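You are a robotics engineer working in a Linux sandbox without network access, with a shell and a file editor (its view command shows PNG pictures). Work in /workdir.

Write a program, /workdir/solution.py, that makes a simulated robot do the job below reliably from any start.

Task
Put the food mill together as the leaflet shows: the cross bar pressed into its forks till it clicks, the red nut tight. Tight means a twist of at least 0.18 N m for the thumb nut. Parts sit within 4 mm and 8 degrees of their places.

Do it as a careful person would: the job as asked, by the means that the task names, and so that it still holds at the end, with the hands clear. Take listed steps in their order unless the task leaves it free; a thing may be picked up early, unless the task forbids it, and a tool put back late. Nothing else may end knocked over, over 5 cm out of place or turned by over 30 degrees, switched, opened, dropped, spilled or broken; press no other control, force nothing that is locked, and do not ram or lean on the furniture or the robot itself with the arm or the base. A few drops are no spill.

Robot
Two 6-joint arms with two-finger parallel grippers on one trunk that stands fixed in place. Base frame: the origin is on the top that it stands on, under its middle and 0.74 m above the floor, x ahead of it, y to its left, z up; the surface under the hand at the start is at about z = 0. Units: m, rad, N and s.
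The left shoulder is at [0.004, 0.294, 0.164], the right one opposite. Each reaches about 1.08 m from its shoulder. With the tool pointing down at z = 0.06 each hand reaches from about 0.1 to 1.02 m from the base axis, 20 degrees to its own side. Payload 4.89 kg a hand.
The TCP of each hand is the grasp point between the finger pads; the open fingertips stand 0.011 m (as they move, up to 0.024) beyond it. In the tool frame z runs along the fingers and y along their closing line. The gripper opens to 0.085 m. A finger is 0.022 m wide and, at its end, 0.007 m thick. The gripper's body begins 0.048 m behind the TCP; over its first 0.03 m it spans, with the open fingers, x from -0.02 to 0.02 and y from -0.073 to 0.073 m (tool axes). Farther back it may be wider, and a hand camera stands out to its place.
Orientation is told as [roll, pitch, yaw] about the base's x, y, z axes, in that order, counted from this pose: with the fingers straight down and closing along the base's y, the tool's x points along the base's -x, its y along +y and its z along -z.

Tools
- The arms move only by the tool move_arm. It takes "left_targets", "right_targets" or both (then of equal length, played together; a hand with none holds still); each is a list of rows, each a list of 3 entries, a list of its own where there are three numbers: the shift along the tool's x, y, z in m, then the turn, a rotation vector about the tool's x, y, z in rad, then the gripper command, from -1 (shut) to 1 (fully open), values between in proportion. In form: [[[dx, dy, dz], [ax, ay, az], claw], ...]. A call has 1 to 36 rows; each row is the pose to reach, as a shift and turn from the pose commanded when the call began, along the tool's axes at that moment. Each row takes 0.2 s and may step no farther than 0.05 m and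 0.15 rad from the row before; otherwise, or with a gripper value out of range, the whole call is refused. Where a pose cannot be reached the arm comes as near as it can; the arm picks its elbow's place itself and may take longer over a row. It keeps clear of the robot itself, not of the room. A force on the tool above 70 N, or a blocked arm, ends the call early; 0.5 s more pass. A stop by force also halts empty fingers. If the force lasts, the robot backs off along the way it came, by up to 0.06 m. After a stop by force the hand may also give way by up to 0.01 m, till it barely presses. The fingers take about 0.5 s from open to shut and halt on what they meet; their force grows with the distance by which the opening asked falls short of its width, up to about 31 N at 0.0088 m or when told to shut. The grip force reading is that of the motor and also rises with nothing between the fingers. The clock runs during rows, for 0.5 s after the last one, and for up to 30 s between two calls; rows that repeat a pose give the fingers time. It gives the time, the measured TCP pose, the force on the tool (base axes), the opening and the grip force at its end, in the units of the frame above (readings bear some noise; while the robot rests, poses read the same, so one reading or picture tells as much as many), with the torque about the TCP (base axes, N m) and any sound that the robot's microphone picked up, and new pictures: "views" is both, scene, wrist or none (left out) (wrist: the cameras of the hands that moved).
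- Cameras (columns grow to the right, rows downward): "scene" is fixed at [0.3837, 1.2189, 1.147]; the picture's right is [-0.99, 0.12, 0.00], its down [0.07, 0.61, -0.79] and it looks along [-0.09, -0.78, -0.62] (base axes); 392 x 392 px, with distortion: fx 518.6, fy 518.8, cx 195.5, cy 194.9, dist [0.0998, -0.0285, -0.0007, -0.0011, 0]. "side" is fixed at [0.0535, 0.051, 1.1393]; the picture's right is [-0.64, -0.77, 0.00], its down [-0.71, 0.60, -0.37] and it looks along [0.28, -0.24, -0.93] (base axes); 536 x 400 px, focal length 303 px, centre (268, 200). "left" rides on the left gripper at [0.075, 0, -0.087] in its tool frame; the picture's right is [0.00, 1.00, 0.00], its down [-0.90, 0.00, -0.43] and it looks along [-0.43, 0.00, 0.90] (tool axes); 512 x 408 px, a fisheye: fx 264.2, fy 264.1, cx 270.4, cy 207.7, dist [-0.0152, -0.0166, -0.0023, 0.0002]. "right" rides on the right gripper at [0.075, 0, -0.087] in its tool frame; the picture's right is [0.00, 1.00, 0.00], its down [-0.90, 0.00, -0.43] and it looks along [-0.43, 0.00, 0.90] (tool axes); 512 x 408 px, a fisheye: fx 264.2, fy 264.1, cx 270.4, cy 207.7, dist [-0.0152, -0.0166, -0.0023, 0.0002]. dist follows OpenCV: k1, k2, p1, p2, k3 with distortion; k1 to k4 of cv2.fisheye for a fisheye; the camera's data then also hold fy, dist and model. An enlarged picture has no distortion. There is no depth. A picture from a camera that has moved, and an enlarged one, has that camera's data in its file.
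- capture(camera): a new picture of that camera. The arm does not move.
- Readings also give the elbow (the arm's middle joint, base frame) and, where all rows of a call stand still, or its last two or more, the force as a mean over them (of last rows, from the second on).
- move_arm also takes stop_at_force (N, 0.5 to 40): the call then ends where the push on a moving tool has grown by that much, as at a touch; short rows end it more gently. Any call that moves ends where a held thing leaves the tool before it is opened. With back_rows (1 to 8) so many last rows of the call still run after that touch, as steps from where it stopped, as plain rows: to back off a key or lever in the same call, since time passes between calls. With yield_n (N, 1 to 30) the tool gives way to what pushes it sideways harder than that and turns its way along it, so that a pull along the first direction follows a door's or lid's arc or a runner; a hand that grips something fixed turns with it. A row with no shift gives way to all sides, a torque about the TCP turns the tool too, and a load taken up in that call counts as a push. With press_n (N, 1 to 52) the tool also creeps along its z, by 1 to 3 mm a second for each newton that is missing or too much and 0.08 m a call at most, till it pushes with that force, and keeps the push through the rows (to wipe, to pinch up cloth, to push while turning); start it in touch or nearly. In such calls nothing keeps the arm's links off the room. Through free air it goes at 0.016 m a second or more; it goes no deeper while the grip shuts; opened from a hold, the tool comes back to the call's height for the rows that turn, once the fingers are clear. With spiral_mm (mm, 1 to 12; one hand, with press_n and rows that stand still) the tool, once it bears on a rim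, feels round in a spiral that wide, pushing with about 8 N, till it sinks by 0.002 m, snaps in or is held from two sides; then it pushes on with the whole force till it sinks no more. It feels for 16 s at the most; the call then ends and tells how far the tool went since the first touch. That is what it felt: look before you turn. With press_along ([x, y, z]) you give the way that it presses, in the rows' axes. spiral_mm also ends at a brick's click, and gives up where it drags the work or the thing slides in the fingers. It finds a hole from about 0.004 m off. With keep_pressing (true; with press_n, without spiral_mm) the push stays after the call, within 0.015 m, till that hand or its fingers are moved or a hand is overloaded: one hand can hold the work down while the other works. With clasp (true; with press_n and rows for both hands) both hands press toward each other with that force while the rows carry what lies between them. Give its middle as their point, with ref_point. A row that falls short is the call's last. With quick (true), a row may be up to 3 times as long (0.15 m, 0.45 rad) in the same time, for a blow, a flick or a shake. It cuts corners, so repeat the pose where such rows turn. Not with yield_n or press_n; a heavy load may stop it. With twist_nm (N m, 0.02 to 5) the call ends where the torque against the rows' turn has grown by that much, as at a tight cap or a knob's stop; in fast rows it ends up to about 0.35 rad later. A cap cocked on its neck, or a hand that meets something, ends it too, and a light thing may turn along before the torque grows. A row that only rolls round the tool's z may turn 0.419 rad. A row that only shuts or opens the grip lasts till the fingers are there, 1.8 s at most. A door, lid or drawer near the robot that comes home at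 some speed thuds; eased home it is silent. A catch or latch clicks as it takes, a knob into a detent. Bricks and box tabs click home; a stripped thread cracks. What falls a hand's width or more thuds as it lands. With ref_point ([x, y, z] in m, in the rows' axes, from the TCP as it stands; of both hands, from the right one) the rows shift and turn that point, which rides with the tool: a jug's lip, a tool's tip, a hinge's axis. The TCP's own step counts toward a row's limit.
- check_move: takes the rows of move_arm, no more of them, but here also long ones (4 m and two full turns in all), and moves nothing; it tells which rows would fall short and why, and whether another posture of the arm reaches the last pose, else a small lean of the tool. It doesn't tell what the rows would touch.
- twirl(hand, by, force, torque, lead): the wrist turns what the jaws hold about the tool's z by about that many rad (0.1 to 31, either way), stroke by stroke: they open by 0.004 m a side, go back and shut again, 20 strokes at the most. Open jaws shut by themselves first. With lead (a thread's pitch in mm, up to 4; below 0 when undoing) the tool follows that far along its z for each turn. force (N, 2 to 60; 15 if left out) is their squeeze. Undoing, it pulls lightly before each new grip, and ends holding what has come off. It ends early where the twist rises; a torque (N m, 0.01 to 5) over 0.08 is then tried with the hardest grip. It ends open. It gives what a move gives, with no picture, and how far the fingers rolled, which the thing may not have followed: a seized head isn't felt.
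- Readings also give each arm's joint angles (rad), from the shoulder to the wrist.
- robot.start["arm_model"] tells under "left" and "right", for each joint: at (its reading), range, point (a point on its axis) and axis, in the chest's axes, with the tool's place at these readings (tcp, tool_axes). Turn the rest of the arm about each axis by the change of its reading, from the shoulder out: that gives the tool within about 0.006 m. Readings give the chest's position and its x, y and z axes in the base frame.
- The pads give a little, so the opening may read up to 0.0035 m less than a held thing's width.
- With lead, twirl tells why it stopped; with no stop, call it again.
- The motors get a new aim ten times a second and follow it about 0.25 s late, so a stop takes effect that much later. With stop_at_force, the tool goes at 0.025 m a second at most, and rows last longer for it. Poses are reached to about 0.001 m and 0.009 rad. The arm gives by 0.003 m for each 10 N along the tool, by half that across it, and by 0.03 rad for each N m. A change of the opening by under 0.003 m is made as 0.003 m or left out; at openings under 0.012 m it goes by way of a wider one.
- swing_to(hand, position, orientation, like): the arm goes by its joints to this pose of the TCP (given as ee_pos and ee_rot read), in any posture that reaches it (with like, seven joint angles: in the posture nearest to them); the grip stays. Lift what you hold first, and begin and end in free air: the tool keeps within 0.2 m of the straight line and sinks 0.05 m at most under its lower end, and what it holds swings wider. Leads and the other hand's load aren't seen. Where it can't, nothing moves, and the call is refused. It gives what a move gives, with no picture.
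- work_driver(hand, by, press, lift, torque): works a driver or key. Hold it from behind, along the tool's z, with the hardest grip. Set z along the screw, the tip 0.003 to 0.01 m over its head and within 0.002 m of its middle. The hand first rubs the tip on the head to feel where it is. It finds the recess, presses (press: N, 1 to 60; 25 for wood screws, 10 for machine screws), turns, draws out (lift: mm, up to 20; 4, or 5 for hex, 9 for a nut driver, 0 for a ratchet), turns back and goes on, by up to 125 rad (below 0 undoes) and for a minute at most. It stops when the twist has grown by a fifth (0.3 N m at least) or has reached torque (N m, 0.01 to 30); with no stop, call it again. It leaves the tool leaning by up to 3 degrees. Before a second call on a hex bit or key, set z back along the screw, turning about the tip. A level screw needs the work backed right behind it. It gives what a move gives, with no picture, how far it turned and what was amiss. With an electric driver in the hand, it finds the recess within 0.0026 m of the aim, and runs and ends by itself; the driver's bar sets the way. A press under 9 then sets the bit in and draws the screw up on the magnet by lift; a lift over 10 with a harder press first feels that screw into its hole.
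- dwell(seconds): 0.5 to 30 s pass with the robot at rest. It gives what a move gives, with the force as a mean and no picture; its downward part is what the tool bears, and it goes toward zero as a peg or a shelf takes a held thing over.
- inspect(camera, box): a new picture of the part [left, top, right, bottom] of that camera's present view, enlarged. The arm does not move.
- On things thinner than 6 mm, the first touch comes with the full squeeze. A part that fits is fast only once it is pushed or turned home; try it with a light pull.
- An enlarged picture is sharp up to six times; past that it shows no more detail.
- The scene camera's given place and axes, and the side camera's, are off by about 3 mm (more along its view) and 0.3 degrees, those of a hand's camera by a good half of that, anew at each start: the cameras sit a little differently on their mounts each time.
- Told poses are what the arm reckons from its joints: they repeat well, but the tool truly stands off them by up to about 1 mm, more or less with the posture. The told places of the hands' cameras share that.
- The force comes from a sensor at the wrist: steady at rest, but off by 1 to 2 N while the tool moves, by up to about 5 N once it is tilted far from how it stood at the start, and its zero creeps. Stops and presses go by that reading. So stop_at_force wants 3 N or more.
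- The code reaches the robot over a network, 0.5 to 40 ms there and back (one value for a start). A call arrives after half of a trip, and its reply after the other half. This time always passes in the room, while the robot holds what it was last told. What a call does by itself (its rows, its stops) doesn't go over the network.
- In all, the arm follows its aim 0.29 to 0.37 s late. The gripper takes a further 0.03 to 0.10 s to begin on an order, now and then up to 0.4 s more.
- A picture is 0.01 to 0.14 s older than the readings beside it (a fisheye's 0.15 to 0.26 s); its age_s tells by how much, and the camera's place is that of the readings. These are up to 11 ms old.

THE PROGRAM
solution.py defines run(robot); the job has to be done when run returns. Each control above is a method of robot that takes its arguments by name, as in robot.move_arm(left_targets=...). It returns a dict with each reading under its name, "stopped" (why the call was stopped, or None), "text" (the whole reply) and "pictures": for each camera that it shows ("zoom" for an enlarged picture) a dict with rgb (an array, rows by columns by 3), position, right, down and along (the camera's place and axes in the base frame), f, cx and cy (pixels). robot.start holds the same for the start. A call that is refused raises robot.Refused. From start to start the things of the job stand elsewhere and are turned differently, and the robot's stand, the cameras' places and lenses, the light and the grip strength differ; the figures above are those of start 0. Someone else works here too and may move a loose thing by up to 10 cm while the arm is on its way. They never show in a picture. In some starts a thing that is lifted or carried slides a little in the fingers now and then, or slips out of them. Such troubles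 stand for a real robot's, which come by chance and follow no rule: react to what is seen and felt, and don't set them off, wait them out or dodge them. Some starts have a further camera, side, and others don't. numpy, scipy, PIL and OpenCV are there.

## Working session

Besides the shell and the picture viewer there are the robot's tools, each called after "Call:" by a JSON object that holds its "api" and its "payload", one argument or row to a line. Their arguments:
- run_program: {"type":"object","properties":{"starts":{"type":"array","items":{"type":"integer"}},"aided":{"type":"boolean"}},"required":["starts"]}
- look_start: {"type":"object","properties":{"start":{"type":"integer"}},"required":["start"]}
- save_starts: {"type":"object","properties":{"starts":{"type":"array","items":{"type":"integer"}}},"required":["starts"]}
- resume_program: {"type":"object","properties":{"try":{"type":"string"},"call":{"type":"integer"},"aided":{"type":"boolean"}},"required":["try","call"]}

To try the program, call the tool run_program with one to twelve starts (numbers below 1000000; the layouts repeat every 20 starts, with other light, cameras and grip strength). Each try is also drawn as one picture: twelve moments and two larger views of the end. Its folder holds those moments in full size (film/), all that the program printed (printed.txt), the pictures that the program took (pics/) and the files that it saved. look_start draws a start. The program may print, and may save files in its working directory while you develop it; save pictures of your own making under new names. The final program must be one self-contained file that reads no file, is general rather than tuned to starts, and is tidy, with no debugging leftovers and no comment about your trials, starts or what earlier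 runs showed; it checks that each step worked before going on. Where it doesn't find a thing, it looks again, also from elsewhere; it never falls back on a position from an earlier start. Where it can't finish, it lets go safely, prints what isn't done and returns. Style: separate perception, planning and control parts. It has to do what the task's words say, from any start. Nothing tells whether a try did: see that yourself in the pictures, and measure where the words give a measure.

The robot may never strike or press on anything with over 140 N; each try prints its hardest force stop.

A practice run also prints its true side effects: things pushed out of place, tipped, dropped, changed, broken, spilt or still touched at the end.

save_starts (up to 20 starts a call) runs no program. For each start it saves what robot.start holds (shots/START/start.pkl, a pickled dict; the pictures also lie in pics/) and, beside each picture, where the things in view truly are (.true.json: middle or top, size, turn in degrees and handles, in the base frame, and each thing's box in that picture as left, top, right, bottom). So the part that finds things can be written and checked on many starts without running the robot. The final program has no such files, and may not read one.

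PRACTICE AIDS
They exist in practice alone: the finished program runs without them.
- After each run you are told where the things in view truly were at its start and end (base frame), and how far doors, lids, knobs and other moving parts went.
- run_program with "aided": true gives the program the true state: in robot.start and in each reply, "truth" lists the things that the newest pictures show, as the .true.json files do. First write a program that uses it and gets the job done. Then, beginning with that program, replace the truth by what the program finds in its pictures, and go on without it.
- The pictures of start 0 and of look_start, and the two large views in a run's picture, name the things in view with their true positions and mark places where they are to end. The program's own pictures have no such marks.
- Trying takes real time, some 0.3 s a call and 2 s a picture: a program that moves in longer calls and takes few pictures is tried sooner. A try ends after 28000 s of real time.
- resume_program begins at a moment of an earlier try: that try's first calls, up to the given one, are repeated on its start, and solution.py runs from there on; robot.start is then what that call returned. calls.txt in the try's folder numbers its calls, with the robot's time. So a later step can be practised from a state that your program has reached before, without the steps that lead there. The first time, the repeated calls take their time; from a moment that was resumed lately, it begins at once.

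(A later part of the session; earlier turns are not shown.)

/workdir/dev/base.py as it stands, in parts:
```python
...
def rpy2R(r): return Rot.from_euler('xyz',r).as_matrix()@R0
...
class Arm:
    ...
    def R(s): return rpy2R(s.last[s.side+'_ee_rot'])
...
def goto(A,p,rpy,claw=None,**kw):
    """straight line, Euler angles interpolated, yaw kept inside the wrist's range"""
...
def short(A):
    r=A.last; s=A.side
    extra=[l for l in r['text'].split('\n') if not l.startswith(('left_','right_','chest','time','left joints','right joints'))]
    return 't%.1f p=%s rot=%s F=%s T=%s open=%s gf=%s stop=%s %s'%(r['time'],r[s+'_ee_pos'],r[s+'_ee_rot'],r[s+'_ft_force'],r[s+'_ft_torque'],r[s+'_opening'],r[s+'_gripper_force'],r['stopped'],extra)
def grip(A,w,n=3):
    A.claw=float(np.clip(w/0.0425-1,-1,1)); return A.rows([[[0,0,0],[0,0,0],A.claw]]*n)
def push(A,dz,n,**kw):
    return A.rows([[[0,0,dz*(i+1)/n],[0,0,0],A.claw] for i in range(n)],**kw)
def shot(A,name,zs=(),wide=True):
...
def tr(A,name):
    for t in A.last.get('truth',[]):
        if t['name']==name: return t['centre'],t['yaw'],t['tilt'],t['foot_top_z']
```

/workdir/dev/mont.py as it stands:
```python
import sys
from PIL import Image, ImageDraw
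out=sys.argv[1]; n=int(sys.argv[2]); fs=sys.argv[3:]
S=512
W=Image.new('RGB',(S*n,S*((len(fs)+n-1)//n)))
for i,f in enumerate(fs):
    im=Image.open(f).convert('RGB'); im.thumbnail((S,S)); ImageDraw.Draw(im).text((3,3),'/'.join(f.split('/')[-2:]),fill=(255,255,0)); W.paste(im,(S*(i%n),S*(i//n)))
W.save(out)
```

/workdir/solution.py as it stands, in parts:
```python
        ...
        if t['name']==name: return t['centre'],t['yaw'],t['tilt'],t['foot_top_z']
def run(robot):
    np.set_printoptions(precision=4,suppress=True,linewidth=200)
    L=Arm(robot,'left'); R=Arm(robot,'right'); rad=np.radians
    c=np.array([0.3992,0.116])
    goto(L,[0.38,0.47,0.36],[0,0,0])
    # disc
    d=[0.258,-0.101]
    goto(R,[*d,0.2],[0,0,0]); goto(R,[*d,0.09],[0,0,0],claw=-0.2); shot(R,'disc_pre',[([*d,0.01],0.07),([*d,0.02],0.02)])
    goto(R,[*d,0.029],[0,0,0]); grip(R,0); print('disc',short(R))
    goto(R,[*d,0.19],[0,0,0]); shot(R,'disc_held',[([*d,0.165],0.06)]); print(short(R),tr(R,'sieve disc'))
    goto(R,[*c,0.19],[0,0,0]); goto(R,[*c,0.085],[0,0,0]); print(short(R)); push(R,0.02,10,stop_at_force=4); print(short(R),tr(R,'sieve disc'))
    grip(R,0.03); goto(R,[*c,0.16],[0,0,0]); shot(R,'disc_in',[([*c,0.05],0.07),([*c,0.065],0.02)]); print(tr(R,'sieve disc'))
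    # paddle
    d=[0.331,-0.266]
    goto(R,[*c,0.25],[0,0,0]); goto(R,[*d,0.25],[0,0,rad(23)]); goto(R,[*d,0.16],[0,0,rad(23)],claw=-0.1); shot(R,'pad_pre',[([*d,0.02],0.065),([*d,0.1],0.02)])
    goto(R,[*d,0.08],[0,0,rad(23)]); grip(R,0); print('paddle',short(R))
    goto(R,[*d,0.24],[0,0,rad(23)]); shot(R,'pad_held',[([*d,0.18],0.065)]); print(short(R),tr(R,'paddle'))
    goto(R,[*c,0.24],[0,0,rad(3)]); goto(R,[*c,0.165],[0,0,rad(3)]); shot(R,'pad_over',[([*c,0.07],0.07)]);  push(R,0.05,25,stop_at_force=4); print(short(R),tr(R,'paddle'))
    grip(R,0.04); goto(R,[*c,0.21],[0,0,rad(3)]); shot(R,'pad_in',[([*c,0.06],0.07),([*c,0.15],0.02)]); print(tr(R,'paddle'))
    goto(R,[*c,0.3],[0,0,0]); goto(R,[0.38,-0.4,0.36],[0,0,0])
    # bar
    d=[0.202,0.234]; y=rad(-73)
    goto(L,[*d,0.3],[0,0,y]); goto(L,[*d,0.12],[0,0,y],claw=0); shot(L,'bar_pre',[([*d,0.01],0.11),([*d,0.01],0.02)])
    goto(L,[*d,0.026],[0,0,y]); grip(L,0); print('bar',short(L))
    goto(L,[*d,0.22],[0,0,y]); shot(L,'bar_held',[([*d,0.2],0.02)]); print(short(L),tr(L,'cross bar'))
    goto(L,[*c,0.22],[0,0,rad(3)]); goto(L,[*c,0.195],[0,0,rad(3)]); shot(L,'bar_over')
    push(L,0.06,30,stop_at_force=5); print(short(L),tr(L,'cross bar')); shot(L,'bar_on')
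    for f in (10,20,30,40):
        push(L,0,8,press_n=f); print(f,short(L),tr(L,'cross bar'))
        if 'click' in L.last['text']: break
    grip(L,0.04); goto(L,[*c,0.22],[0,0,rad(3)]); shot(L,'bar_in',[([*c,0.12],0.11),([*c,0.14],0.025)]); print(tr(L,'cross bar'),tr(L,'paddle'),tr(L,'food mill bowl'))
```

Call:
{"api": "run_program", "payload": {
  "starts": [1],
  "aided": true
}}

```text
start 1: the program ran to its end; ended at 79 s after 66 calls; force stops 0; side effects: none; picture: runs/007_start1/film.png
truly, at the start (base frame, m): food mill bowl middle [0.397, 0.16, 0.064], turned 3.0 degrees; sieve disc middle [0.258, -0.101, 0.014], turned -100.0 degrees; paddle middle [0.331, -0.266, 0.056], turned 23.0 degrees; mill crank middle [0.406, 0.417, 0.02], turned -3.0 degrees; cross bar middle [0.202, 0.234, 0.005], turned -73.0 degrees; thumb nut middle [0.203, 0.087, 0.008], turned 47.0 degrees; leaflet middle [0.656, 0.236, 0.133], turned -98.0 degrees; paddle stand middle [0.485, -0.1, 0.016], turned -90.0 degrees
truly, at the end (base frame, m): food mill bowl middle [0.397, 0.16, 0.064], turned 3.0 degrees; sieve disc middle [0.305, -0.075, 0.014], turned -99.0 degrees; paddle middle [0.4, 0.116, 0.098], turned 2.0 degrees; mill crank middle [0.406, 0.417, 0.02], turned -3.0 degrees; cross bar middle [0.202, 0.234, 0.005], turned -73.0 degrees; thumb nut middle [0.203, 0.087, 0.008], turned 47.0 degrees; leaflet middle [0.656, 0.236, 0.133], turned -98.0 degrees; paddle stand middle [0.485, -0.1, 0.016], turned -90.0 degrees
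.003, 0.0, 0.398] F=[0.0, 0.1, 0.9] T=[-0.04, -0.03, -0.01] open=0.0124 gf=41.2 stop=None []
t31.8 p=[0.3312, -0.2658, 0.2398] rot=[0.003, 0.002, 0.398] F=[0.4, -0.3, -1.6] T=[0.03, 0.04, -0.02] open=0.0124 gf=40.4 stop=None [] ([0.331, -0.266, 0.215], 23.0, 0, [0.159, 0.272])
t41.7 p=[0.3997, 0.116, 0.1218] rot=[-0.002, 0.002, 0.047] F=[-0.3, -0.5, 0.3] T=[0.07, -0.09, 0.0] open=0.0124 gf=41.0 stop=stopped in row 25 (right hand): the force on the tool changed by as much as was asked; the commanded pose now lies on the row's line, as far along as the tool got ["stopped in row 25 (right hand): the force on the tool changed by as much as was asked; the commanded pose now lies on the row's line, as far along as the tool got"] ([0.4, 0.116, 0.098], 3.0, 0, [0.042, 0.154])
([0.4, 0.116, 0.098], 3.0, 0, [0.042, 0.154])
bar t57.5 p=[0.2022, 0.2345, 0.0444] rot=[0.002, 0.005, -1.277] F=[0.3, -0.4, 0.5] T=[0.05, 0.04, 0.02] open=0.0 gf=32.8 stop=None []
t59.3 p=[0.2024, 0.2345, 0.2198] rot=[-0.002, 0.0, -1.278] F=[0.0, -0.2, -0.5] T=[0.03, 0.01, -0.01] open=0.0 gf=33.3 stop=None [] ([0.202, 0.234, 0.005], -73.0, 0, [0.0, 0.01])
t66.6 p=[0.3986, 0.1153, 0.1771] rot=[-0.003, 0.0, 0.052] F=[0.2, -0.1, 1.3] T=[0.01, -0.02, 0.02] open=0.0 gf=30.7 stop=stopped in row 12 (left hand): the force on the tool changed by as much as was asked; the commanded pose now lies on the row's line, as far along as the tool got ["stopped in row 12 (left hand): the force on the tool changed by as much as was asked; the commanded pose now lies on the row's line, as far along as the tool got"] ([0.202, 0.234, 0.005], -73.0, 0, [0.0, 0.01])
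10 t68.9 p=[0.3988, 0.1152, 0.177] rot=[-0.005, -0.002, 0.051] F=[-2.2, -0.2, 11.0] T=[0.0, -0.02, 0.01] open=0.0 gf=31.3 stop=None [] ([0.202, 0.234, 0.005], -73.0, 0, [0.0, 0.01])
20 t71.2 p=[0.399, 0.115, 0.1768] rot=[-0.007, -0.003, 0.051] F=[-3.2, -0.3, 18.2] T=[-0.02, 0.01, 0.01] open=0.0 gf=31.0 stop=None [] ([0.202, 0.234, 0.005], -73.0, 0, [0.0, 0.01])
30 t73.4 p=[0.3991, 0.1145, 0.1767] rot=[-0.009, -0.005, 0.051] F=[-6.2, -0.6, 30.7] T=[-0.02, 0.09, 0.03] open=0.0 gf=31.0 stop=None [] ([0.202, 0.234, 0.005], -73.0, 0, [0.0, 0.01])
40 t75.7 p=[0.3991, 0.1136, 0.1766] rot=[-0.011, -0.007, 0.051] F=[-8.4, -1.2, 40.3] T=[0.0, 0.1, 0.03] open=0.0 gf=31.0 stop=None [] ([0.202, 0.234, 0.005], -73.0, 0, [0.0, 0.01])
([0.202, 0.234, 0.005], -73.0, 0, [0.0, 0.01]) ([0.4, 0.116, 0.098], 2.0, 0, [0.042, 0.154]) ([0.397, 0.16, 0.064], 3.0, 0, [0.0, 0.128])
```

```bash
cd /workdir; cut -c1-400 runs/007_start1/printed.txt | head -8; cat runs/007_start1/calls.txt | head -20; python3 dev/mont.py pics/m.png 4 runs/007_start1/{disc_pre*,disc_held.,pad_pre*,pad_held*,bar_pre*}png
```

```text
disc t9.4 p=[0.2571, -0.1011, 0.0281] rot=[0.0, 0.0, -0.002] F=[0.3, -0.1, 0.4] T=[0.01, 0.03, -0.01] open=0.0 gf=32.7 stop=None []
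t11.2 p=[0.2592, -0.1013, 0.1906] rot=[0.002, 0.004, 0.007] F=[0.1, -0.1, -0.4] T=[0.0, 0.0, -0.02] open=0.0 gf=32.5 stop=None [] ([0.305, -0.075, 0.014], -99.0, 0, [0.0, 0.027])
t15.2 p=[0.3988, 0.1163, 0.0847] rot=[0.004, 0.002, 0.0] F=[0.0, 0.1, 0.3] T=[-0.04, -0.01, 0.01] open=0.0 gf=32.4 stop=None []
t17.9 p=[0.3989, 0.1167, 0.0648] rot=[0.004, 0.002, 0.0] F=[-0.1, -0.2, 0.6] T=[0.02, -0.03, 0.01] open=0.0 gf=32.6 stop=None [] ([0.305, -0.075, 0.014], -99.0, 0, [0.0, 0.027])
([0.305, -0.075, 0.014], -99.0, 0, [0.0, 0.027])
paddle t30.0 p=[0.3306, -0.266, 0.0801] rot=[0.003, 0.0, 0.398] F=[0.0, 0.1, 0.9] T=[-0.04, -0.03, -0.01] open=0.0124 gf=41.2 stop=None []
t31.8 p=[0.3312, -0.2658, 0.2398] rot=[0.003, 0.002, 0.398] F=[0.4, -0.3, -1.6] T=[0.03, 0.04, -0.02] open=0.0124 gf=40.4 stop=None [] ([0.331, -0.266, 0.215], 23.0, 0, [0.159, 0.272])
t41.7 p=[0.3997, 0.116, 0.1218] rot=[-0.002, 0.002, 0.047] F=[-0.3, -0.5, 0.3] T=[0.07, -0.09, 0.0] open=0.0124 gf=41.0 stop=stopped in row 25 (right hand): the force on the tool changed by as much as was asked; the commanded pose now lies on the row's line, as far along as the tool got ["stopped in row 25 (right hand): the force on the tool changed by as much as was asked; the commanded pose now 
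1 2.3 s move_arm
2 4.7 s move_arm
3 6.4 s move_arm
4 6.4 s capture
5 6.4 s inspect
6 6.4 s inspect
7 7.9 s move_arm
8 9.4 s move_arm
9 11.2 s move_arm
10 11.2 s capture
11 11.3 s inspect
12 13.5 s move_arm
13 15.2 s move_arm
14 17.9 s move_arm
15 19.3 s move_arm
16 21.0 s move_arm
17 21.0 s capture
18 21.0 s inspect
19 21.0 s inspect
20 22.7 s move_arm
```

View /workdir/pics/m.png

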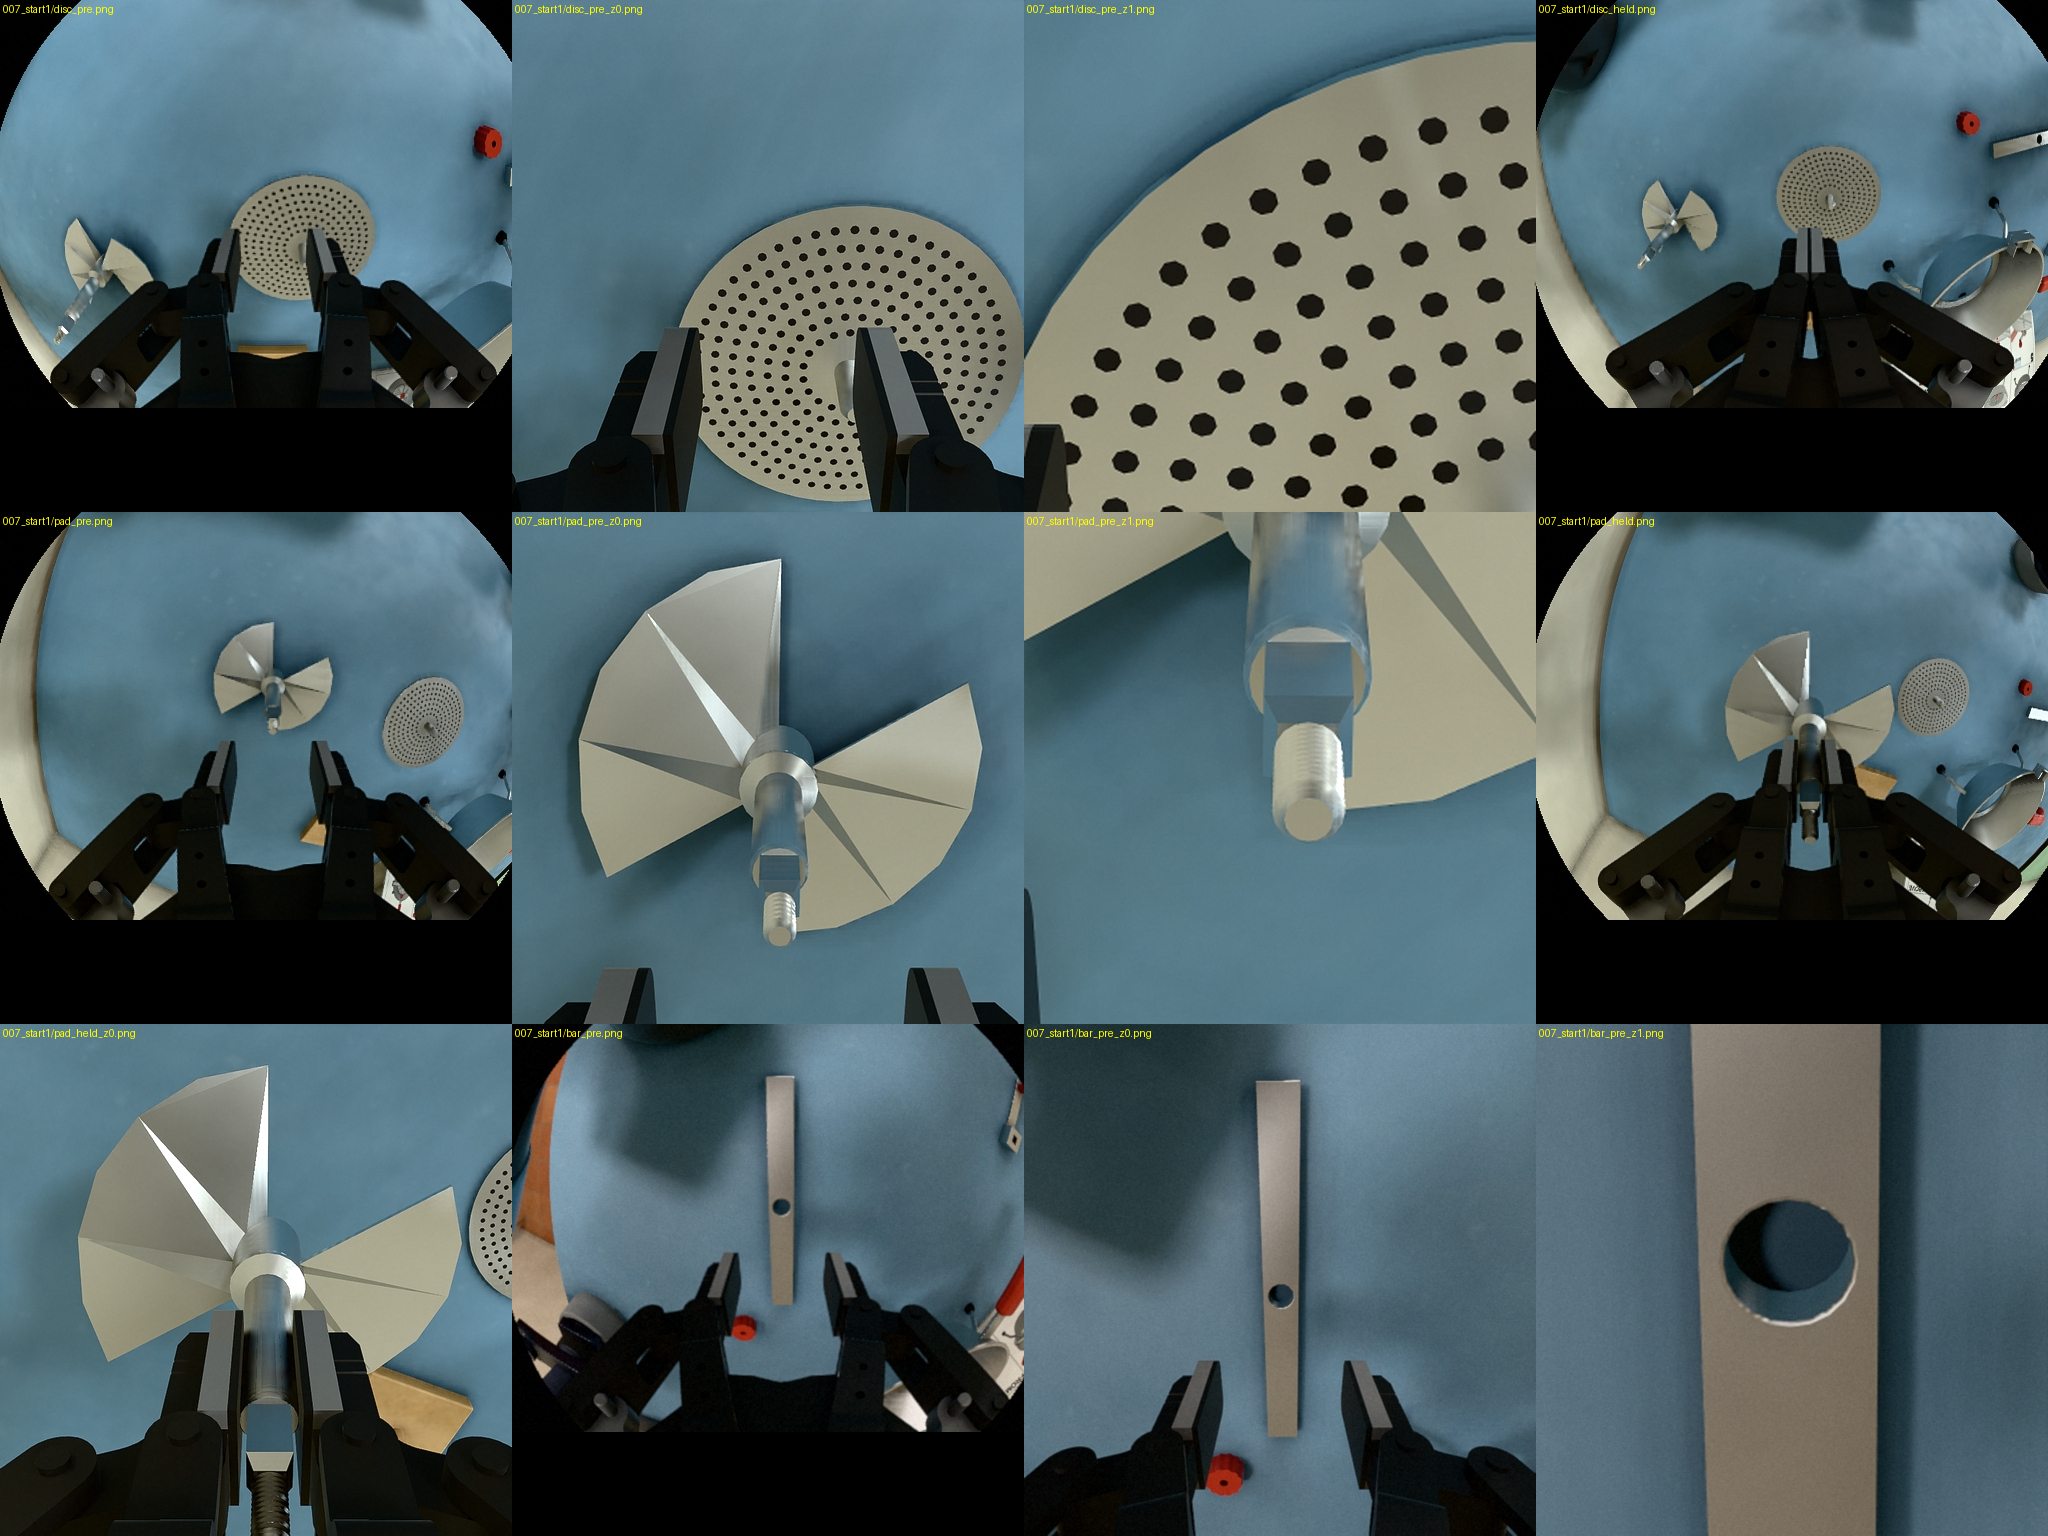

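```bash
cd /workdir; python3 - <<'EOF'
s=open('solution.py').read()
s=s.replace("d=[0.258,-0.101]\n    goto(R,[*d,0.2],[0,0,0]);","d=[0.258,-0.101]\n    goto(R,[*d,0.2],[0,0,0]); goto(R,[*d,0.1],[0,0,0]); d=tr(R,'sieve disc')[0][:2];")
s=s.replace("d=[0.202,0.234]; y=rad(-73)","d=[0.202,0.234]; y=rad(107)")
s=s.replace("goto(L,[*c,0.22],[0,0,rad(3)]); goto(L,[*c,0.195]","goto(L,[*c,0.22],[0,0,rad(3)]); goto(L,[*c,0.195]")
s=s.replace("""    extra=[l for l in r['text'].split('\\n') if not l.startswith(('left_','right_','chest','time','left joints','right joints'))]""","""    extra=[l for l in r['text'].split('\\n') if not l.startswith(('left_','right_','chest','time','left joints','right joints','stopped in'))]""")
s=s.replace("r['stopped'],extra)","(r['stopped'] or '')[:80],extra)")
open('solution.py','w').write(s)
open('dev/base.py','w').write(s[:s.index('def run(robot)')])
EOF
```

```text
(no output)
```

Call:
{"api": "run_program", "payload": {
  "starts": [1],
  "aided": true
}}

```text
start 1: the program ran to its end; ended at 80 s after 67 calls; force stops 0; side effects: none; picture: runs/008_start1/film.png
truly, at the start (base frame, m): food mill bowl middle [0.397, 0.16, 0.064], turned 3.0 degrees; sieve disc middle [0.258, -0.101, 0.014], turned -100.0 degrees; paddle middle [0.331, -0.266, 0.056], turned 23.0 degrees; mill crank middle [0.406, 0.417, 0.02], turned -3.0 degrees; cross bar middle [0.202, 0.234, 0.005], turned -73.0 degrees; thumb nut middle [0.203, 0.087, 0.008], turned 47.0 degrees; leaflet middle [0.656, 0.236, 0.133], turned -98.0 degrees; paddle stand middle [0.485, -0.1, 0.016], turned -90.0 degrees
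truly, at the end (base frame, m): food mill bowl middle [0.397, 0.16, 0.064], turned 3.0 degrees; sieve disc middle [0.4, 0.116, 0.058], turned -101.0 degrees; paddle middle [0.4, 0.115, 0.103], turned 3.0 degrees; mill crank middle [0.406, 0.417, 0.02], turned -3.0 degrees; cross bar middle [0.202, 0.234, 0.005], turned -73.0 degrees; thumb nut middle [0.203, 0.087, 0.008], turned 47.0 degrees; leaflet middle [0.656, 0.236, 0.133], turned -98.0 degrees; paddle stand middle [0.485, -0.1, 0.016], turned -90.0 degrees
.257, -0.101, 0.175], -100.0, 0, [0.161, 0.188])
t16.4 p=[0.3993, 0.1153, 0.0856] rot=[0.0, 0.0, 0.002] F=[-0.2, -0.3, -0.6] T=[0.03, -0.05, 0.0] open=0.0097 gf=40.9 stop= []
t18.4 p=[0.3998, 0.1154, 0.0759] rot=[0.0, 0.0, 0.002] F=[-0.1, -0.1, 0.9] T=[0.01, -0.07, 0.01] open=0.0097 gf=40.5 stop=stopped in row 7 (right hand): the force on the tool changed by as much as was a [] ([0.399, 0.116, 0.058], -101.0, 0, [0.044, 0.071])
([0.399, 0.116, 0.058], -101.0, 0, [0.044, 0.071])
paddle t30.3 p=[0.3309, -0.2657, 0.0805] rot=[0.007, 0.002, 0.403] F=[0.0, -0.2, 1.2] T=[0.04, 0.02, -0.01] open=0.0124 gf=40.9 stop= []
t32.2 p=[0.3306, -0.266, 0.24] rot=[-0.002, 0.003, 0.395] F=[-0.1, -0.4, -1.5] T=[0.04, -0.03, -0.01] open=0.0124 gf=40.9 stop= [] ([0.33, -0.266, 0.215], 22.0, 0, [0.159, 0.271])
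t41.5 p=[0.3999, 0.1165, 0.1271] rot=[0.0, -0.005, 0.054] F=[0.2, -0.3, 0.7] T=[0.04, -0.04, 0.0] open=0.0124 gf=41.0 stop=stopped in row 22 (right hand): the force on the tool changed by as much as was  [] ([0.4, 0.116, 0.103], 3.0, 0, [0.047, 0.159])
([0.4, 0.116, 0.103], 3.0, 0, [0.047, 0.159])
bar t58.1 p=[0.2023, 0.2343, 0.0439] rot=[-0.002, 0.0, 1.866] F=[-0.1, -0.9, 0.6] T=[0.12, -0.01, 0.01] open=0.0 gf=32.7 stop= []
t60.0 p=[0.2026, 0.2338, 0.22] rot=[0.002, -0.004, 1.875] F=[0.2, -0.7, -0.2] T=[0.09, 0.03, 0.0] open=0.0 gf=32.9 stop= [] ([0.202, 0.234, 0.005], -73.0, 0, [0.0, 0.01])
t67.6 p=[0.3995, 0.1161, 0.1821] rot=[0.0, -0.004, 0.05] F=[-0.1, -0.7, 0.8] T=[0.11, 0.01, 0.01] open=0.0 gf=31.0 stop=stopped in row 9 (left hand): the force on the tool changed by as much as was as [] ([0.202, 0.234, 0.005], -73.0, 0, [0.0, 0.01])
10 t69.9 p=[0.4001, 0.1156, 0.1822] rot=[-0.002, -0.007, 0.051] F=[-1.4, -0.4, 10.5] T=[0.13, -0.02, 0.03] open=0.0 gf=31.0 stop= [] ([0.202, 0.234, 0.005], -73.0, 0, [0.0, 0.01])
20 t72.1 p=[0.4004, 0.116, 0.1821] rot=[-0.003, -0.009, 0.051] F=[-2.5, -1.0, 19.7] T=[0.15, 0.02, 0.03] open=0.0 gf=30.9 stop= [] ([0.202, 0.234, 0.005], -73.0, 0, [0.0, 0.01])
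30 t74.4 p=[0.4005, 0.1156, 0.182] rot=[-0.003, -0.012, 0.051] F=[-3.1, 0.3, 32.1] T=[0.17, 0.0, 0.02] open=0.0 gf=30.7 stop= [] ([0.202, 0.234, 0.005], -73.0, 0, [0.0, 0.01])
40 t76.7 p=[0.4015, 0.1155, 0.182] rot=[-0.005, -0.017, 0.05] F=[-3.3, 0.9, 41.3] T=[0.07, -0.05, 0.02] open=0.0 gf=30.9 stop= [] ([0.202, 0.234, 0.005], -73.0, 0, [0.0, 0.01])
([0.202, 0.234, 0.005], -73.0, 0, [0.0, 0.01]) ([0.4, 0.115, 0.103], 3.0, 0, [0.047, 0.159]) ([0.397, 0.16, 0.064], 3.0, 0, [0.0, 0.128])
```

```bash
cd /workdir; cat dev/base.py > solution.py; cat >> solution.py <<'EOF'
def run(robot):
    np.set_printoptions(precision=4,suppress=True,linewidth=200)
    L=Arm(robot,'left'); R=Arm(robot,'right'); rad=np.radians
    goto(R,[0.38,-0.42,0.36],[0,0,0]); goto(L,[0.36,0.2,0.2],[0,0,0],claw=0)
    p0,R0_=L.p,L.R
    def chk(poses):
        rows=[[list(map(float,R0_.T@(np.array(p)-p0))),list(map(float,Rot.from_matrix(R0_.T@Rm).as_rotvec())),0] for p,Rm in poses]
        return robot.check_move(left_targets=rows)['text'].replace('left hand would fall short: ','')
    az=rad(-45); u=np.array([np.cos(az),np.sin(az),0]); B=np.array([0.06,0.42,0])
    for tilt in (0,15,30):
      for yaw in (0,90,-180+1):
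        for z in (0.026,0.1,0.2,0.3):
            if yaw and z>0.1: continue
            Rm=Rot.from_rotvec(np.cross([0,0,1],u)*rad(tilt)).as_matrix()@rpy2R([0,0,az+rad(yaw)*(1 if yaw>=0 else -0.7)])
            ds=[0.36,0.36]+list(np.arange(0.30,0.09,-0.01))
            poses=[(B+u*d+[0,0,z if i else 0.2],Rm) for i,d in enumerate(ds)]
            t=chk(poses)
            try: k=int(t.split('(row ')[1].split(':')[0]); print(tilt,yaw,z,'first bad %.2f'%ds[k-1],t[t.index('(row'):])
            except Exception: print(tilt,yaw,z,t)
EOF
```

```text
(no output)
```

Call:
{"api": "run_program", "payload": {
  "starts": [1]
}}

```text
start 1: the program ran to its end; ended at 5 s after 26 calls; force stops 0; side effects: none; picture: runs/009_start1/film.png
truly, at the start (base frame, m): food mill bowl middle [0.397, 0.16, 0.064], turned 3.0 degrees; sieve disc middle [0.258, -0.101, 0.014], turned -100.0 degrees; paddle middle [0.331, -0.266, 0.056], turned 23.0 degrees; mill crank middle [0.406, 0.417, 0.02], turned -3.0 degrees; cross bar middle [0.202, 0.234, 0.005], turned -73.0 degrees; thumb nut middle [0.203, 0.087, 0.008], turned 47.0 degrees; leaflet middle [0.656, 0.236, 0.133], turned -98.0 degrees; paddle stand middle [0.485, -0.1, 0.016], turned -90.0 degrees
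truly, at the end (base frame, m): food mill bowl middle [0.397, 0.16, 0.064], turned 3.0 degrees; sieve disc middle [0.258, -0.101, 0.014], turned -100.0 degrees; paddle middle [0.331, -0.266, 0.056], turned 23.0 degrees; mill crank middle [0.406, 0.417, 0.02], turned -3.0 degrees; cross bar middle [0.202, 0.234, 0.005], turned -73.0 degrees; thumb nut middle [0.203, 0.087, 0.008], turned 47.0 degrees; leaflet middle [0.656, 0.236, 0.133], turned -98.0 degrees; paddle stand middle [0.485, -0.1, 0.016], turned -90.0 degrees
; short by 0.011 m and 0.0 rad; no clear posture reaches the last pose from here)
0 -179 0.1 first bad 0.20 (row 13: the arm would meet the robot's body; short by 0.008 m and 0.0 rad; no clear posture reaches the last pose from here)
15 0 0.026 first bad 0.17 (row 16: the arm would meet the robot's body; short by 0.005 m and 0.0 rad; no clear posture reaches the last pose from here)
15 0 0.1 first bad 0.15 (row 18: the arm would meet the robot's body; short by 0.007 m and 0.0 rad; no clear posture reaches the last pose from here)
15 0 0.2 first bad 0.14 (row 19: the arm would meet the robot's body; short by 0.006 m and 0.0 rad; no clear posture reaches the last pose from here)
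15 0 0.3 every row is in reach
15 90 0.026 first bad 0.17 (row 16: the arm would meet the robot's body; short by 0.005 m and 0.0 rad; no clear posture reaches the last pose from here)
15 90 0.1 first bad 0.15 (row 18: the arm would meet the robot's body; short by 0.007 m and 0.0 rad; no clear posture reaches the last pose from here)
15 -179 0.026 first bad 0.17 (row 16: the arm would meet the robot's body; short by 0.005 m and 0.0 rad; no clear posture reaches the last pose from here)
15 -179 0.1 first bad 0.16 (row 17: the arm would meet the robot's body; short by 0.009 m and 0.0 rad; no clear posture reaches the last pose from here)
30 0 0.026 first bad 0.11 (row 22: the arm would meet the robot's body; short by 0.013 m and 0.0 rad; no clear posture reaches the last pose from here)
30 0 0.1 first bad 0.12 (row 21: the arm would meet the robot's body; short by 0.009 m and 0.0 rad; no clear posture reaches the last pose from here; it does with the tool turned by [0.367, 0.367, 0.0] rad about the base axes)
30 0 0.2 first bad 0.11 (row 22: the arm would meet the robot's body; short by 0.005 m and 0.0 rad; no clear posture reaches the last pose from here)
30 0 0.3 every row is in reach
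30 90 0.026 first bad 0.13 (row 20: the arm would meet the robot's body; short by 0.01 m and 0.0 rad; no clear posture reaches the last pose from here)
30 90 0.1 first bad 0.12 (row 21: the arm would meet the robot's body; short by 0.005 m and 0.0 rad; no clear posture reaches the last pose from here)
30 -179 0.026 first bad 0.13 (row 20: the arm would meet the robot's body; short by 0.006 m and 0.0 rad; no clear posture reaches the last pose from here)
30 -179 0.1 first bad 0.13 (row 20: the arm would meet the robot's body; short by 0.005 m and 0.0 rad; no clear posture reaches the last pose from here)
```

```bash
cd /workdir; head -9 runs/009_start1/printed.txt; head -3 runs/008_start1/printed.txt;  head -12 runs/008_start1/calls.txt
```

```text
0 0 0.026 first bad 0.24 (row 9: the arm would meet the robot's body; short by 0.011 m and 0.0 rad; no clear posture reaches the last pose from here)
0 0 0.1 first bad 0.18 (row 15: the arm would meet the robot's body; short by 0.012 m and 0.0 rad; no clear posture reaches the last pose from here)
0 0 0.2 first bad 0.17 (row 16: the arm would meet the robot's body; short by 0.009 m and 0.0 rad; no clear posture reaches the last pose from here; it does with the tool turned by [0.367, -0.367, 0.0] rad about the base axes)
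0 0 0.3 first bad 0.13 (row 20: the arm can't take that pose from this posture; short by 0.005 m and 0.0 rad; no clear posture reaches the last pose from here; it does with the tool turned by [0.0, 0.262, 0.0] rad about the base axes)
0 90 0.026 first bad 0.24 (row 9: the arm would meet the robot's body; short by 0.011 m and 0.0 rad; no clear posture reaches the last pose from here)
0 90 0.1 first bad 0.18 (row 15: the arm would meet the robot's body; short by 0.013 m and 0.0 rad; no clear posture reaches the last pose from here)
0 -179 0.026 first bad 0.24 (row 9: the arm would meet the robot's body; short by 0.011 m and 0.0 rad; no clear posture reaches the last pose from here)
0 -179 0.1 first bad 0.20 (row 13: the arm would meet the robot's body; short by 0.008 m and 0.0 rad; no clear posture reaches the last pose from here)
15 0 0.026 first bad 0.17 (row 16: the arm would meet the robot's body; short by 0.005 m and 0.0 rad; no clear posture reaches the last pose from here)
disc t10.6 p=[0.2585, -0.1015, 0.0288] rot=[0.0, 0.0, 0.002] F=[-0.2, -0.1, 1.6] T=[-0.13, -0.02, -0.03] open=0.0097 gf=40.9 stop= []
t12.5 p=[0.2574, -0.1005, 0.1902] rot=[0.0, 0.0, 0.002] F=[-0.2, 0.2, -1.1] T=[-0.04, -0.05, -0.03] open=0.0097 gf=40.6 stop= [] ([0.257, -0.101, 0.175], -100.0, 0, [0.161, 0.188])
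t16.4 p=[0.3993, 0.1153, 0.0856] rot=[0.0, 0.0, 0.002] F=[-0.2, -0.3, -0.6] T=[0.03, -0.05, 0.0] open=0.0097 gf=40.9 stop= []
1 2.3 s move_arm
2 4.7 s move_arm
3 6.4 s move_arm
4 7.6 s move_arm
5 7.7 s capture
6 7.7 s inspect
7 7.7 s inspect
8 9.2 s move_arm
9 10.6 s move_arm
10 12.5 s move_arm
11 12.5 s capture
12 12.5 s inspect
```

```bash
cd /workdir; sed -n 28,50p runs/008_start1/calls.txt; cat dev/base.py > solution.py; cat >> solution.py <<'EOF'
def run(robot):
    np.set_printoptions(precision=4,suppress=True,linewidth=200)
    L=Arm(robot,'left'); R=Arm(robot,'right'); rad=np.radians
    c=np.array([0.3995,0.1157])
    goto(L,[0.36,0.62,0.36],[0,0,0]); 
    goto(R,[*c,0.3],[0,0,0])
    d=[0.202,0.234]; y=rad(107)
    goto(R,[*d,0.3],[0,0,y]); goto(R,[*d,0.12],[0,0,y],claw=0); d=tr(R,'cross bar')[0][:2]; shot(R,'bar_pre',[([*d,0.01],0.11),([*d,0.01],0.02)])
    goto(R,[*d,0.026],[0,0,y]); grip(R,0); print('bar',short(R))
    goto(R,[*d,0.22],[0,0,y]); shot(R,'bar_held',[([*d,0.2],0.02)]); print(short(R),tr(R,'cross bar'))
    goto(R,[*c,0.22],[0,0,rad(3)]); goto(R,[*c,0.195],[0,0,rad(3)]); shot(R,'bar_over')
    push(R,0.06,30,stop_at_force=5); print(short(R),tr(R,'cross bar')); shot(R,'bar_on')
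    for f in (10,20,30,40,50):
        push(R,0,8,press_n=f); print(f,short(R),tr(R,'cross bar'))
        if 'click' in R.last['text']: break
    grip(R,0.04); goto(R,[*c,0.22],[0,0,rad(3)]); shot(R,'bar_in',[([*c,0.12],0.11),([*c,0.14],0.025)]); print(tr(R,'cross bar'),tr(R,'paddle'),tr(R,'food mill bowl'))
    goto(R,[*c,0.3],[0,0,0]); goto(R,[0.38,-0.3,0.36],[0,0,0])
    # crank
    cr,yaw,_,_=tr(R,'mill crank') or ([0.406,0.417],-3,0,0); a=rad(yaw); d=np.array(cr[:2])-0.036*np.array([-np.sin(a),np.cos(a)]); y=a+np.pi/2
    goto(L,[*d,0.25],[0,0,y]); goto(L,[*d,0.11],[0,0,y],claw=0); shot(L,'crank_pre',[([*cr[:2],0.01],0.06),([*d,0.014],0.02)]); print(tr(L,'mill crank'))
    goto(L,[*d,0.027],[0,0,y]); grip(L,0); print('crank',short(L))
    goto(L,[*d,0.23],[0,0,y]); shot(L,'crank_held',[([*d,0.215],0.02)]); print(short(L),tr(L,'mill crank'))
    y=rad(3+90); goto(L,[*c,0.23],[0,0,y]); goto(L,[*c,0.195],[0,0,y]); shot(L,'crank_over',[([*c,0.17],0.025)])
    push(L,0.05,25,stop_at_force=5); print(short(L),tr(L,'mill crank')); shot(L,'crank_on',[([*c,0.15],0.025)])
    grip(L,0.04); goto(L,[*c,0.22],[0,0,y]); shot(L,'crank_in',[([*c,0.12],0.11),([*c,0.14],0.025)]); print(tr(L,'cross bar'),tr(L,'paddle'),tr(L,'mill crank'))
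    goto(L,[*c,0.3],[0,0,y]); goto(L,[0.36,0.62,0.36],[0,0,0])
    d=[0.203,0.087]
    goto(R,[*d,0.3],[0,0,rad(90)]); goto(R,[*d,0.11],[0,0,rad(90)],claw=0.1); d=tr(R,'thumb nut')[0][:2]; shot(R,'nut_pre',[([*d,0.01],0.025)])
    goto(R,[*d,0.027],[0,0,rad(90)]); grip(R,0); print('nut',short(R))
    goto(R,[*d,0.23],[0,0,rad(90)]); shot(R,'nut_held',[([*d,0.215],0.025)]); print(short(R),tr(R,'thumb nut'))
    goto(R,[*c,0.23],[0,0,0]); goto(R,[*c,0.2],[0,0,0]); shot(R,'nut_over',[([*c,0.17],0.03)])
    push(R,0.03,15,stop_at_force=4); print(short(R),tr(R,'thumb nut')); shot(R,'nut_on',[([*c,0.16],0.03)])
EOF
```

```text
28 30.3 s move_arm
29 32.2 s move_arm
30 32.2 s capture
31 32.2 s inspect
32 35.1 s move_arm
33 36.5 s move_arm
34 36.5 s capture
35 36.6 s inspect
36 41.5 s move_arm
37 43.0 s move_arm
38 44.5 s move_arm
39 44.5 s capture
40 44.5 s inspect
41 44.5 s inspect
42 46.2 s move_arm
43 49.6 s move_arm
44 53.5 s move_arm
45 55.4 s move_arm
46 55.4 s capture
47 55.4 s inspect
48 55.4 s inspect
49 56.7 s move_arm
50 58.1 s move_arm
```

Call:
{"api": "resume_program", "payload": {
  "try": "runs/008_start1",
  "call": 42,
  "aided": true
}}

```text
start 1: the program ran to its end; ended at 128 s after 69 calls; force stops 0; side effects: fm nut is still touched; picture: runs/010_start1/film.png
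truly, at the start (base frame, m): food mill bowl middle [0.397, 0.16, 0.064], turned 3.0 degrees; sieve disc middle [0.258, -0.101, 0.014], turned -100.0 degrees; paddle middle [0.331, -0.266, 0.056], turned 23.0 degrees; mill crank middle [0.406, 0.417, 0.02], turned -3.0 degrees; cross bar middle [0.202, 0.234, 0.005], turned -73.0 degrees; thumb nut middle [0.203, 0.087, 0.008], turned 47.0 degrees; leaflet middle [0.656, 0.236, 0.133], turned -98.0 degrees; paddle stand middle [0.485, -0.1, 0.016], turned -90.0 degrees
truly, at the end (base frame, m): food mill bowl middle [0.397, 0.16, 0.064], turned 3.0 degrees; sieve disc middle [0.4, 0.116, 0.058], turned -101.0 degrees; paddle middle [0.4, 0.118, 0.103], turned 3.0 degrees; mill crank middle [0.398, 0.155, 0.147], turned 2.0 degrees; cross bar middle [0.202, 0.234, 0.005], turned -73.0 degrees; thumb nut middle [0.4, 0.116, 0.167], turned -43.0 degrees; paddle stand middle [0.485, -0.1, 0.016], turned -90.0 degrees; leaflet middle [0.656, 0.236, 0.133], turned -98.0 degrees
0.02] open=0.0 gf=31.2 stop=stopped in row 10 (right hand): the force on the tool changed by as much as was  [] ([0.202, 0.234, 0.005], -73.0, 0, [0.0, 0.01])
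10 t66.0 p=[0.4, 0.1161, 0.1818] rot=[0.003, 0.0, 0.051] F=[-1.1, -1.6, 9.5] T=[0.01, -0.01, 0.03] open=0.0 gf=31.3 stop= [] ([0.202, 0.234, 0.005], -73.0, 0, [0.0, 0.01])
20 t68.2 p=[0.4, 0.1161, 0.1816] rot=[0.007, -0.004, 0.051] F=[-1.1, -2.0, 19.8] T=[-0.01, 0.03, 0.01] open=0.0 gf=30.8 stop= [] ([0.202, 0.234, 0.005], -73.0, 0, [0.0, 0.01])
30 t70.5 p=[0.4002, 0.1161, 0.1816] rot=[0.004, -0.007, 0.051] F=[-2.1, -1.8, 28.3] T=[-0.01, 0.08, 0.0] open=0.0 gf=30.5 stop= [] ([0.202, 0.234, 0.005], -73.0, 0, [0.0, 0.01])
40 t72.8 p=[0.4007, 0.1175, 0.1816] rot=[0.008, -0.012, 0.05] F=[-2.6, -1.7, 40.4] T=[0.04, 0.01, 0.01] open=0.0 gf=30.6 stop= [] ([0.202, 0.234, 0.005], -73.0, 0, [0.0, 0.01])
50 t75.0 p=[0.4004, 0.1178, 0.1816] rot=[0.011, -0.014, 0.052] F=[-4.5, -4.1, 51.0] T=[0.02, 0.03, -0.01] open=0.0 gf=30.7 stop= [] ([0.202, 0.234, 0.005], -73.0, 0, [0.0, 0.01])
([0.202, 0.234, 0.005], -73.0, 0, [0.0, 0.01]) ([0.4, 0.116, 0.103], 2.0, 0, [0.047, 0.159]) ([0.397, 0.16, 0.064], 3.0, 0, [0.0, 0.128])
([0.406, 0.417, 0.02], -3.0, 0, [0.0, 0.04])
crank t91.5 p=[0.404, 0.3808, 0.0272] rot=[-0.003, 0.0, 1.519] F=[-0.1, -0.1, 0.8] T=[0.01, -0.02, 0.02] open=0.0221 gf=40.8 stop= []
t93.6 p=[0.4042, 0.3805, 0.23] rot=[0.002, -0.004, 1.519] F=[0.0, -0.1, -0.6] T=[0.0, 0.01, 0.0] open=0.0221 gf=40.7 stop= [] ([0.406, 0.417, 0.222], -3.0, 2, [0.2, 0.243])
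t102.1 p=[0.4002, 0.1161, 0.1576] rot=[0.002, 0.0, 1.621] F=[-0.3, -0.2, 1.1] T=[0.0, -0.01, 0.01] open=0.0221 gf=40.7 stop=stopped in row 22 (left hand): the force on the tool changed by as much as was a [] ([0.398, 0.153, 0.149], 3.0, 2, [0.128, 0.171])
([0.202, 0.234, 0.005], -73.0, 0, [0.0, 0.01]) ([0.4, 0.118, 0.103], 3.0, 2, [0.046, 0.16]) ([0.398, 0.155, 0.148], 2.0, 5, [0.124, 0.171])
nut t118.7 p=[0.2026, 0.0868, 0.0268] rot=[0.0, 0.0, 1.576] F=[-0.2, -0.2, 0.2] T=[0.03, -0.03, -0.01] open=0.0265 gf=40.9 stop= []
t120.7 p=[0.2027, 0.0868, 0.2305] rot=[0.005, -0.002, 1.567] F=[-0.3, -0.2, -0.6] T=[0.02, -0.06, -0.01] open=0.0265 gf=40.9 stop= [] ([0.203, 0.087, 0.212], 47.0, 0, [0.204, 0.22])
t128.1 p=[0.3999, 0.1162, 0.1856] rot=[0.002, 0.0, -0.004] F=[-0.2, -0.3, 1.2] T=[0.03, -0.03, -0.01] open=0.0265 gf=41.1 stop=stopped in row 10 (right hand): the force on the tool changed by as much as was  [] ([0.4, 0.116, 0.167], -43.0, 0, [0.159, 0.175])
```

```bash
cd /workdir; head -4 runs/010_start1/printed.txt | cut -c1-300; cat runs/010_start1/calls.txt | sed -n 40,60p; python3 dev/mont.py pics/m.png 4 runs/010_start1/{bar_pre.,bar_held.,crank_pre*,crank_held*,crank_over*,crank_on*,crank_in*,nut_over_z*,nut_on_z*}png
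```

```text
bar t56.0 p=[0.2495, 0.205, 0.3005] rot=[-0.002, -0.005, 1.417] F=[0.1, -0.3, 0.4] T=[0.03, 0.0, 0.0] open=0.0 gf=22.0 stop= []
t56.9 p=[0.2495, 0.205, 0.3005] rot=[-0.002, -0.005, 1.417] F=[0.1, -0.4, 0.2] T=[0.06, 0.0, 0.0] open=0.0 gf=20.9 stop= ['right hand out of reach, approached as far as the arm can: row 1 (row 1: the arm would meet the other arm; short by 0.024 m and 0.105 rad)'] ([0.202, 0.234, 0.005], -73.0, 0, [0
t63.7 p=[0.3997, 0.1158, 0.1818] rot=[0.003, 0.002, 0.051] F=[-0.1, -0.3, 1.4] T=[0.0, -0.02, 0.02] open=0.0 gf=31.2 stop=stopped in row 10 (right hand): the force on the tool changed by as much as was  [] ([0.202, 0.234, 0.005], -73.0, 0, [0.0, 0.01])
10 t66.0 p=[0.4, 0.1161, 0.1818] rot=[0.003, 0.0, 0.051] F=[-1.1, -1.6, 9.5] T=[0.01, -0.01, 0.03] open=0.0 gf=31.3 stop= [] ([0.202, 0.234, 0.005], -73.0, 0, [0.0, 0.01])
40 44.5 s inspect
41 44.5 s inspect
42 46.2 s move_arm
43 48.0 s move_arm
44 49.3 s move_arm
45 52.1 s move_arm
46 53.7 s move_arm
47 53.7 s capture
48 53.7 s inspect
49 53.7 s inspect
50 54.6 s move_arm
51 56.0 s move_arm
52 56.9 s move_arm
53 56.9 s capture
54 56.9 s inspect
55 60.0 s move_arm
56 61.3 s move_arm
57 61.3 s capture
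58 63.7 s move_arm
59 63.7 s capture
60 66.0 s move_arm
```

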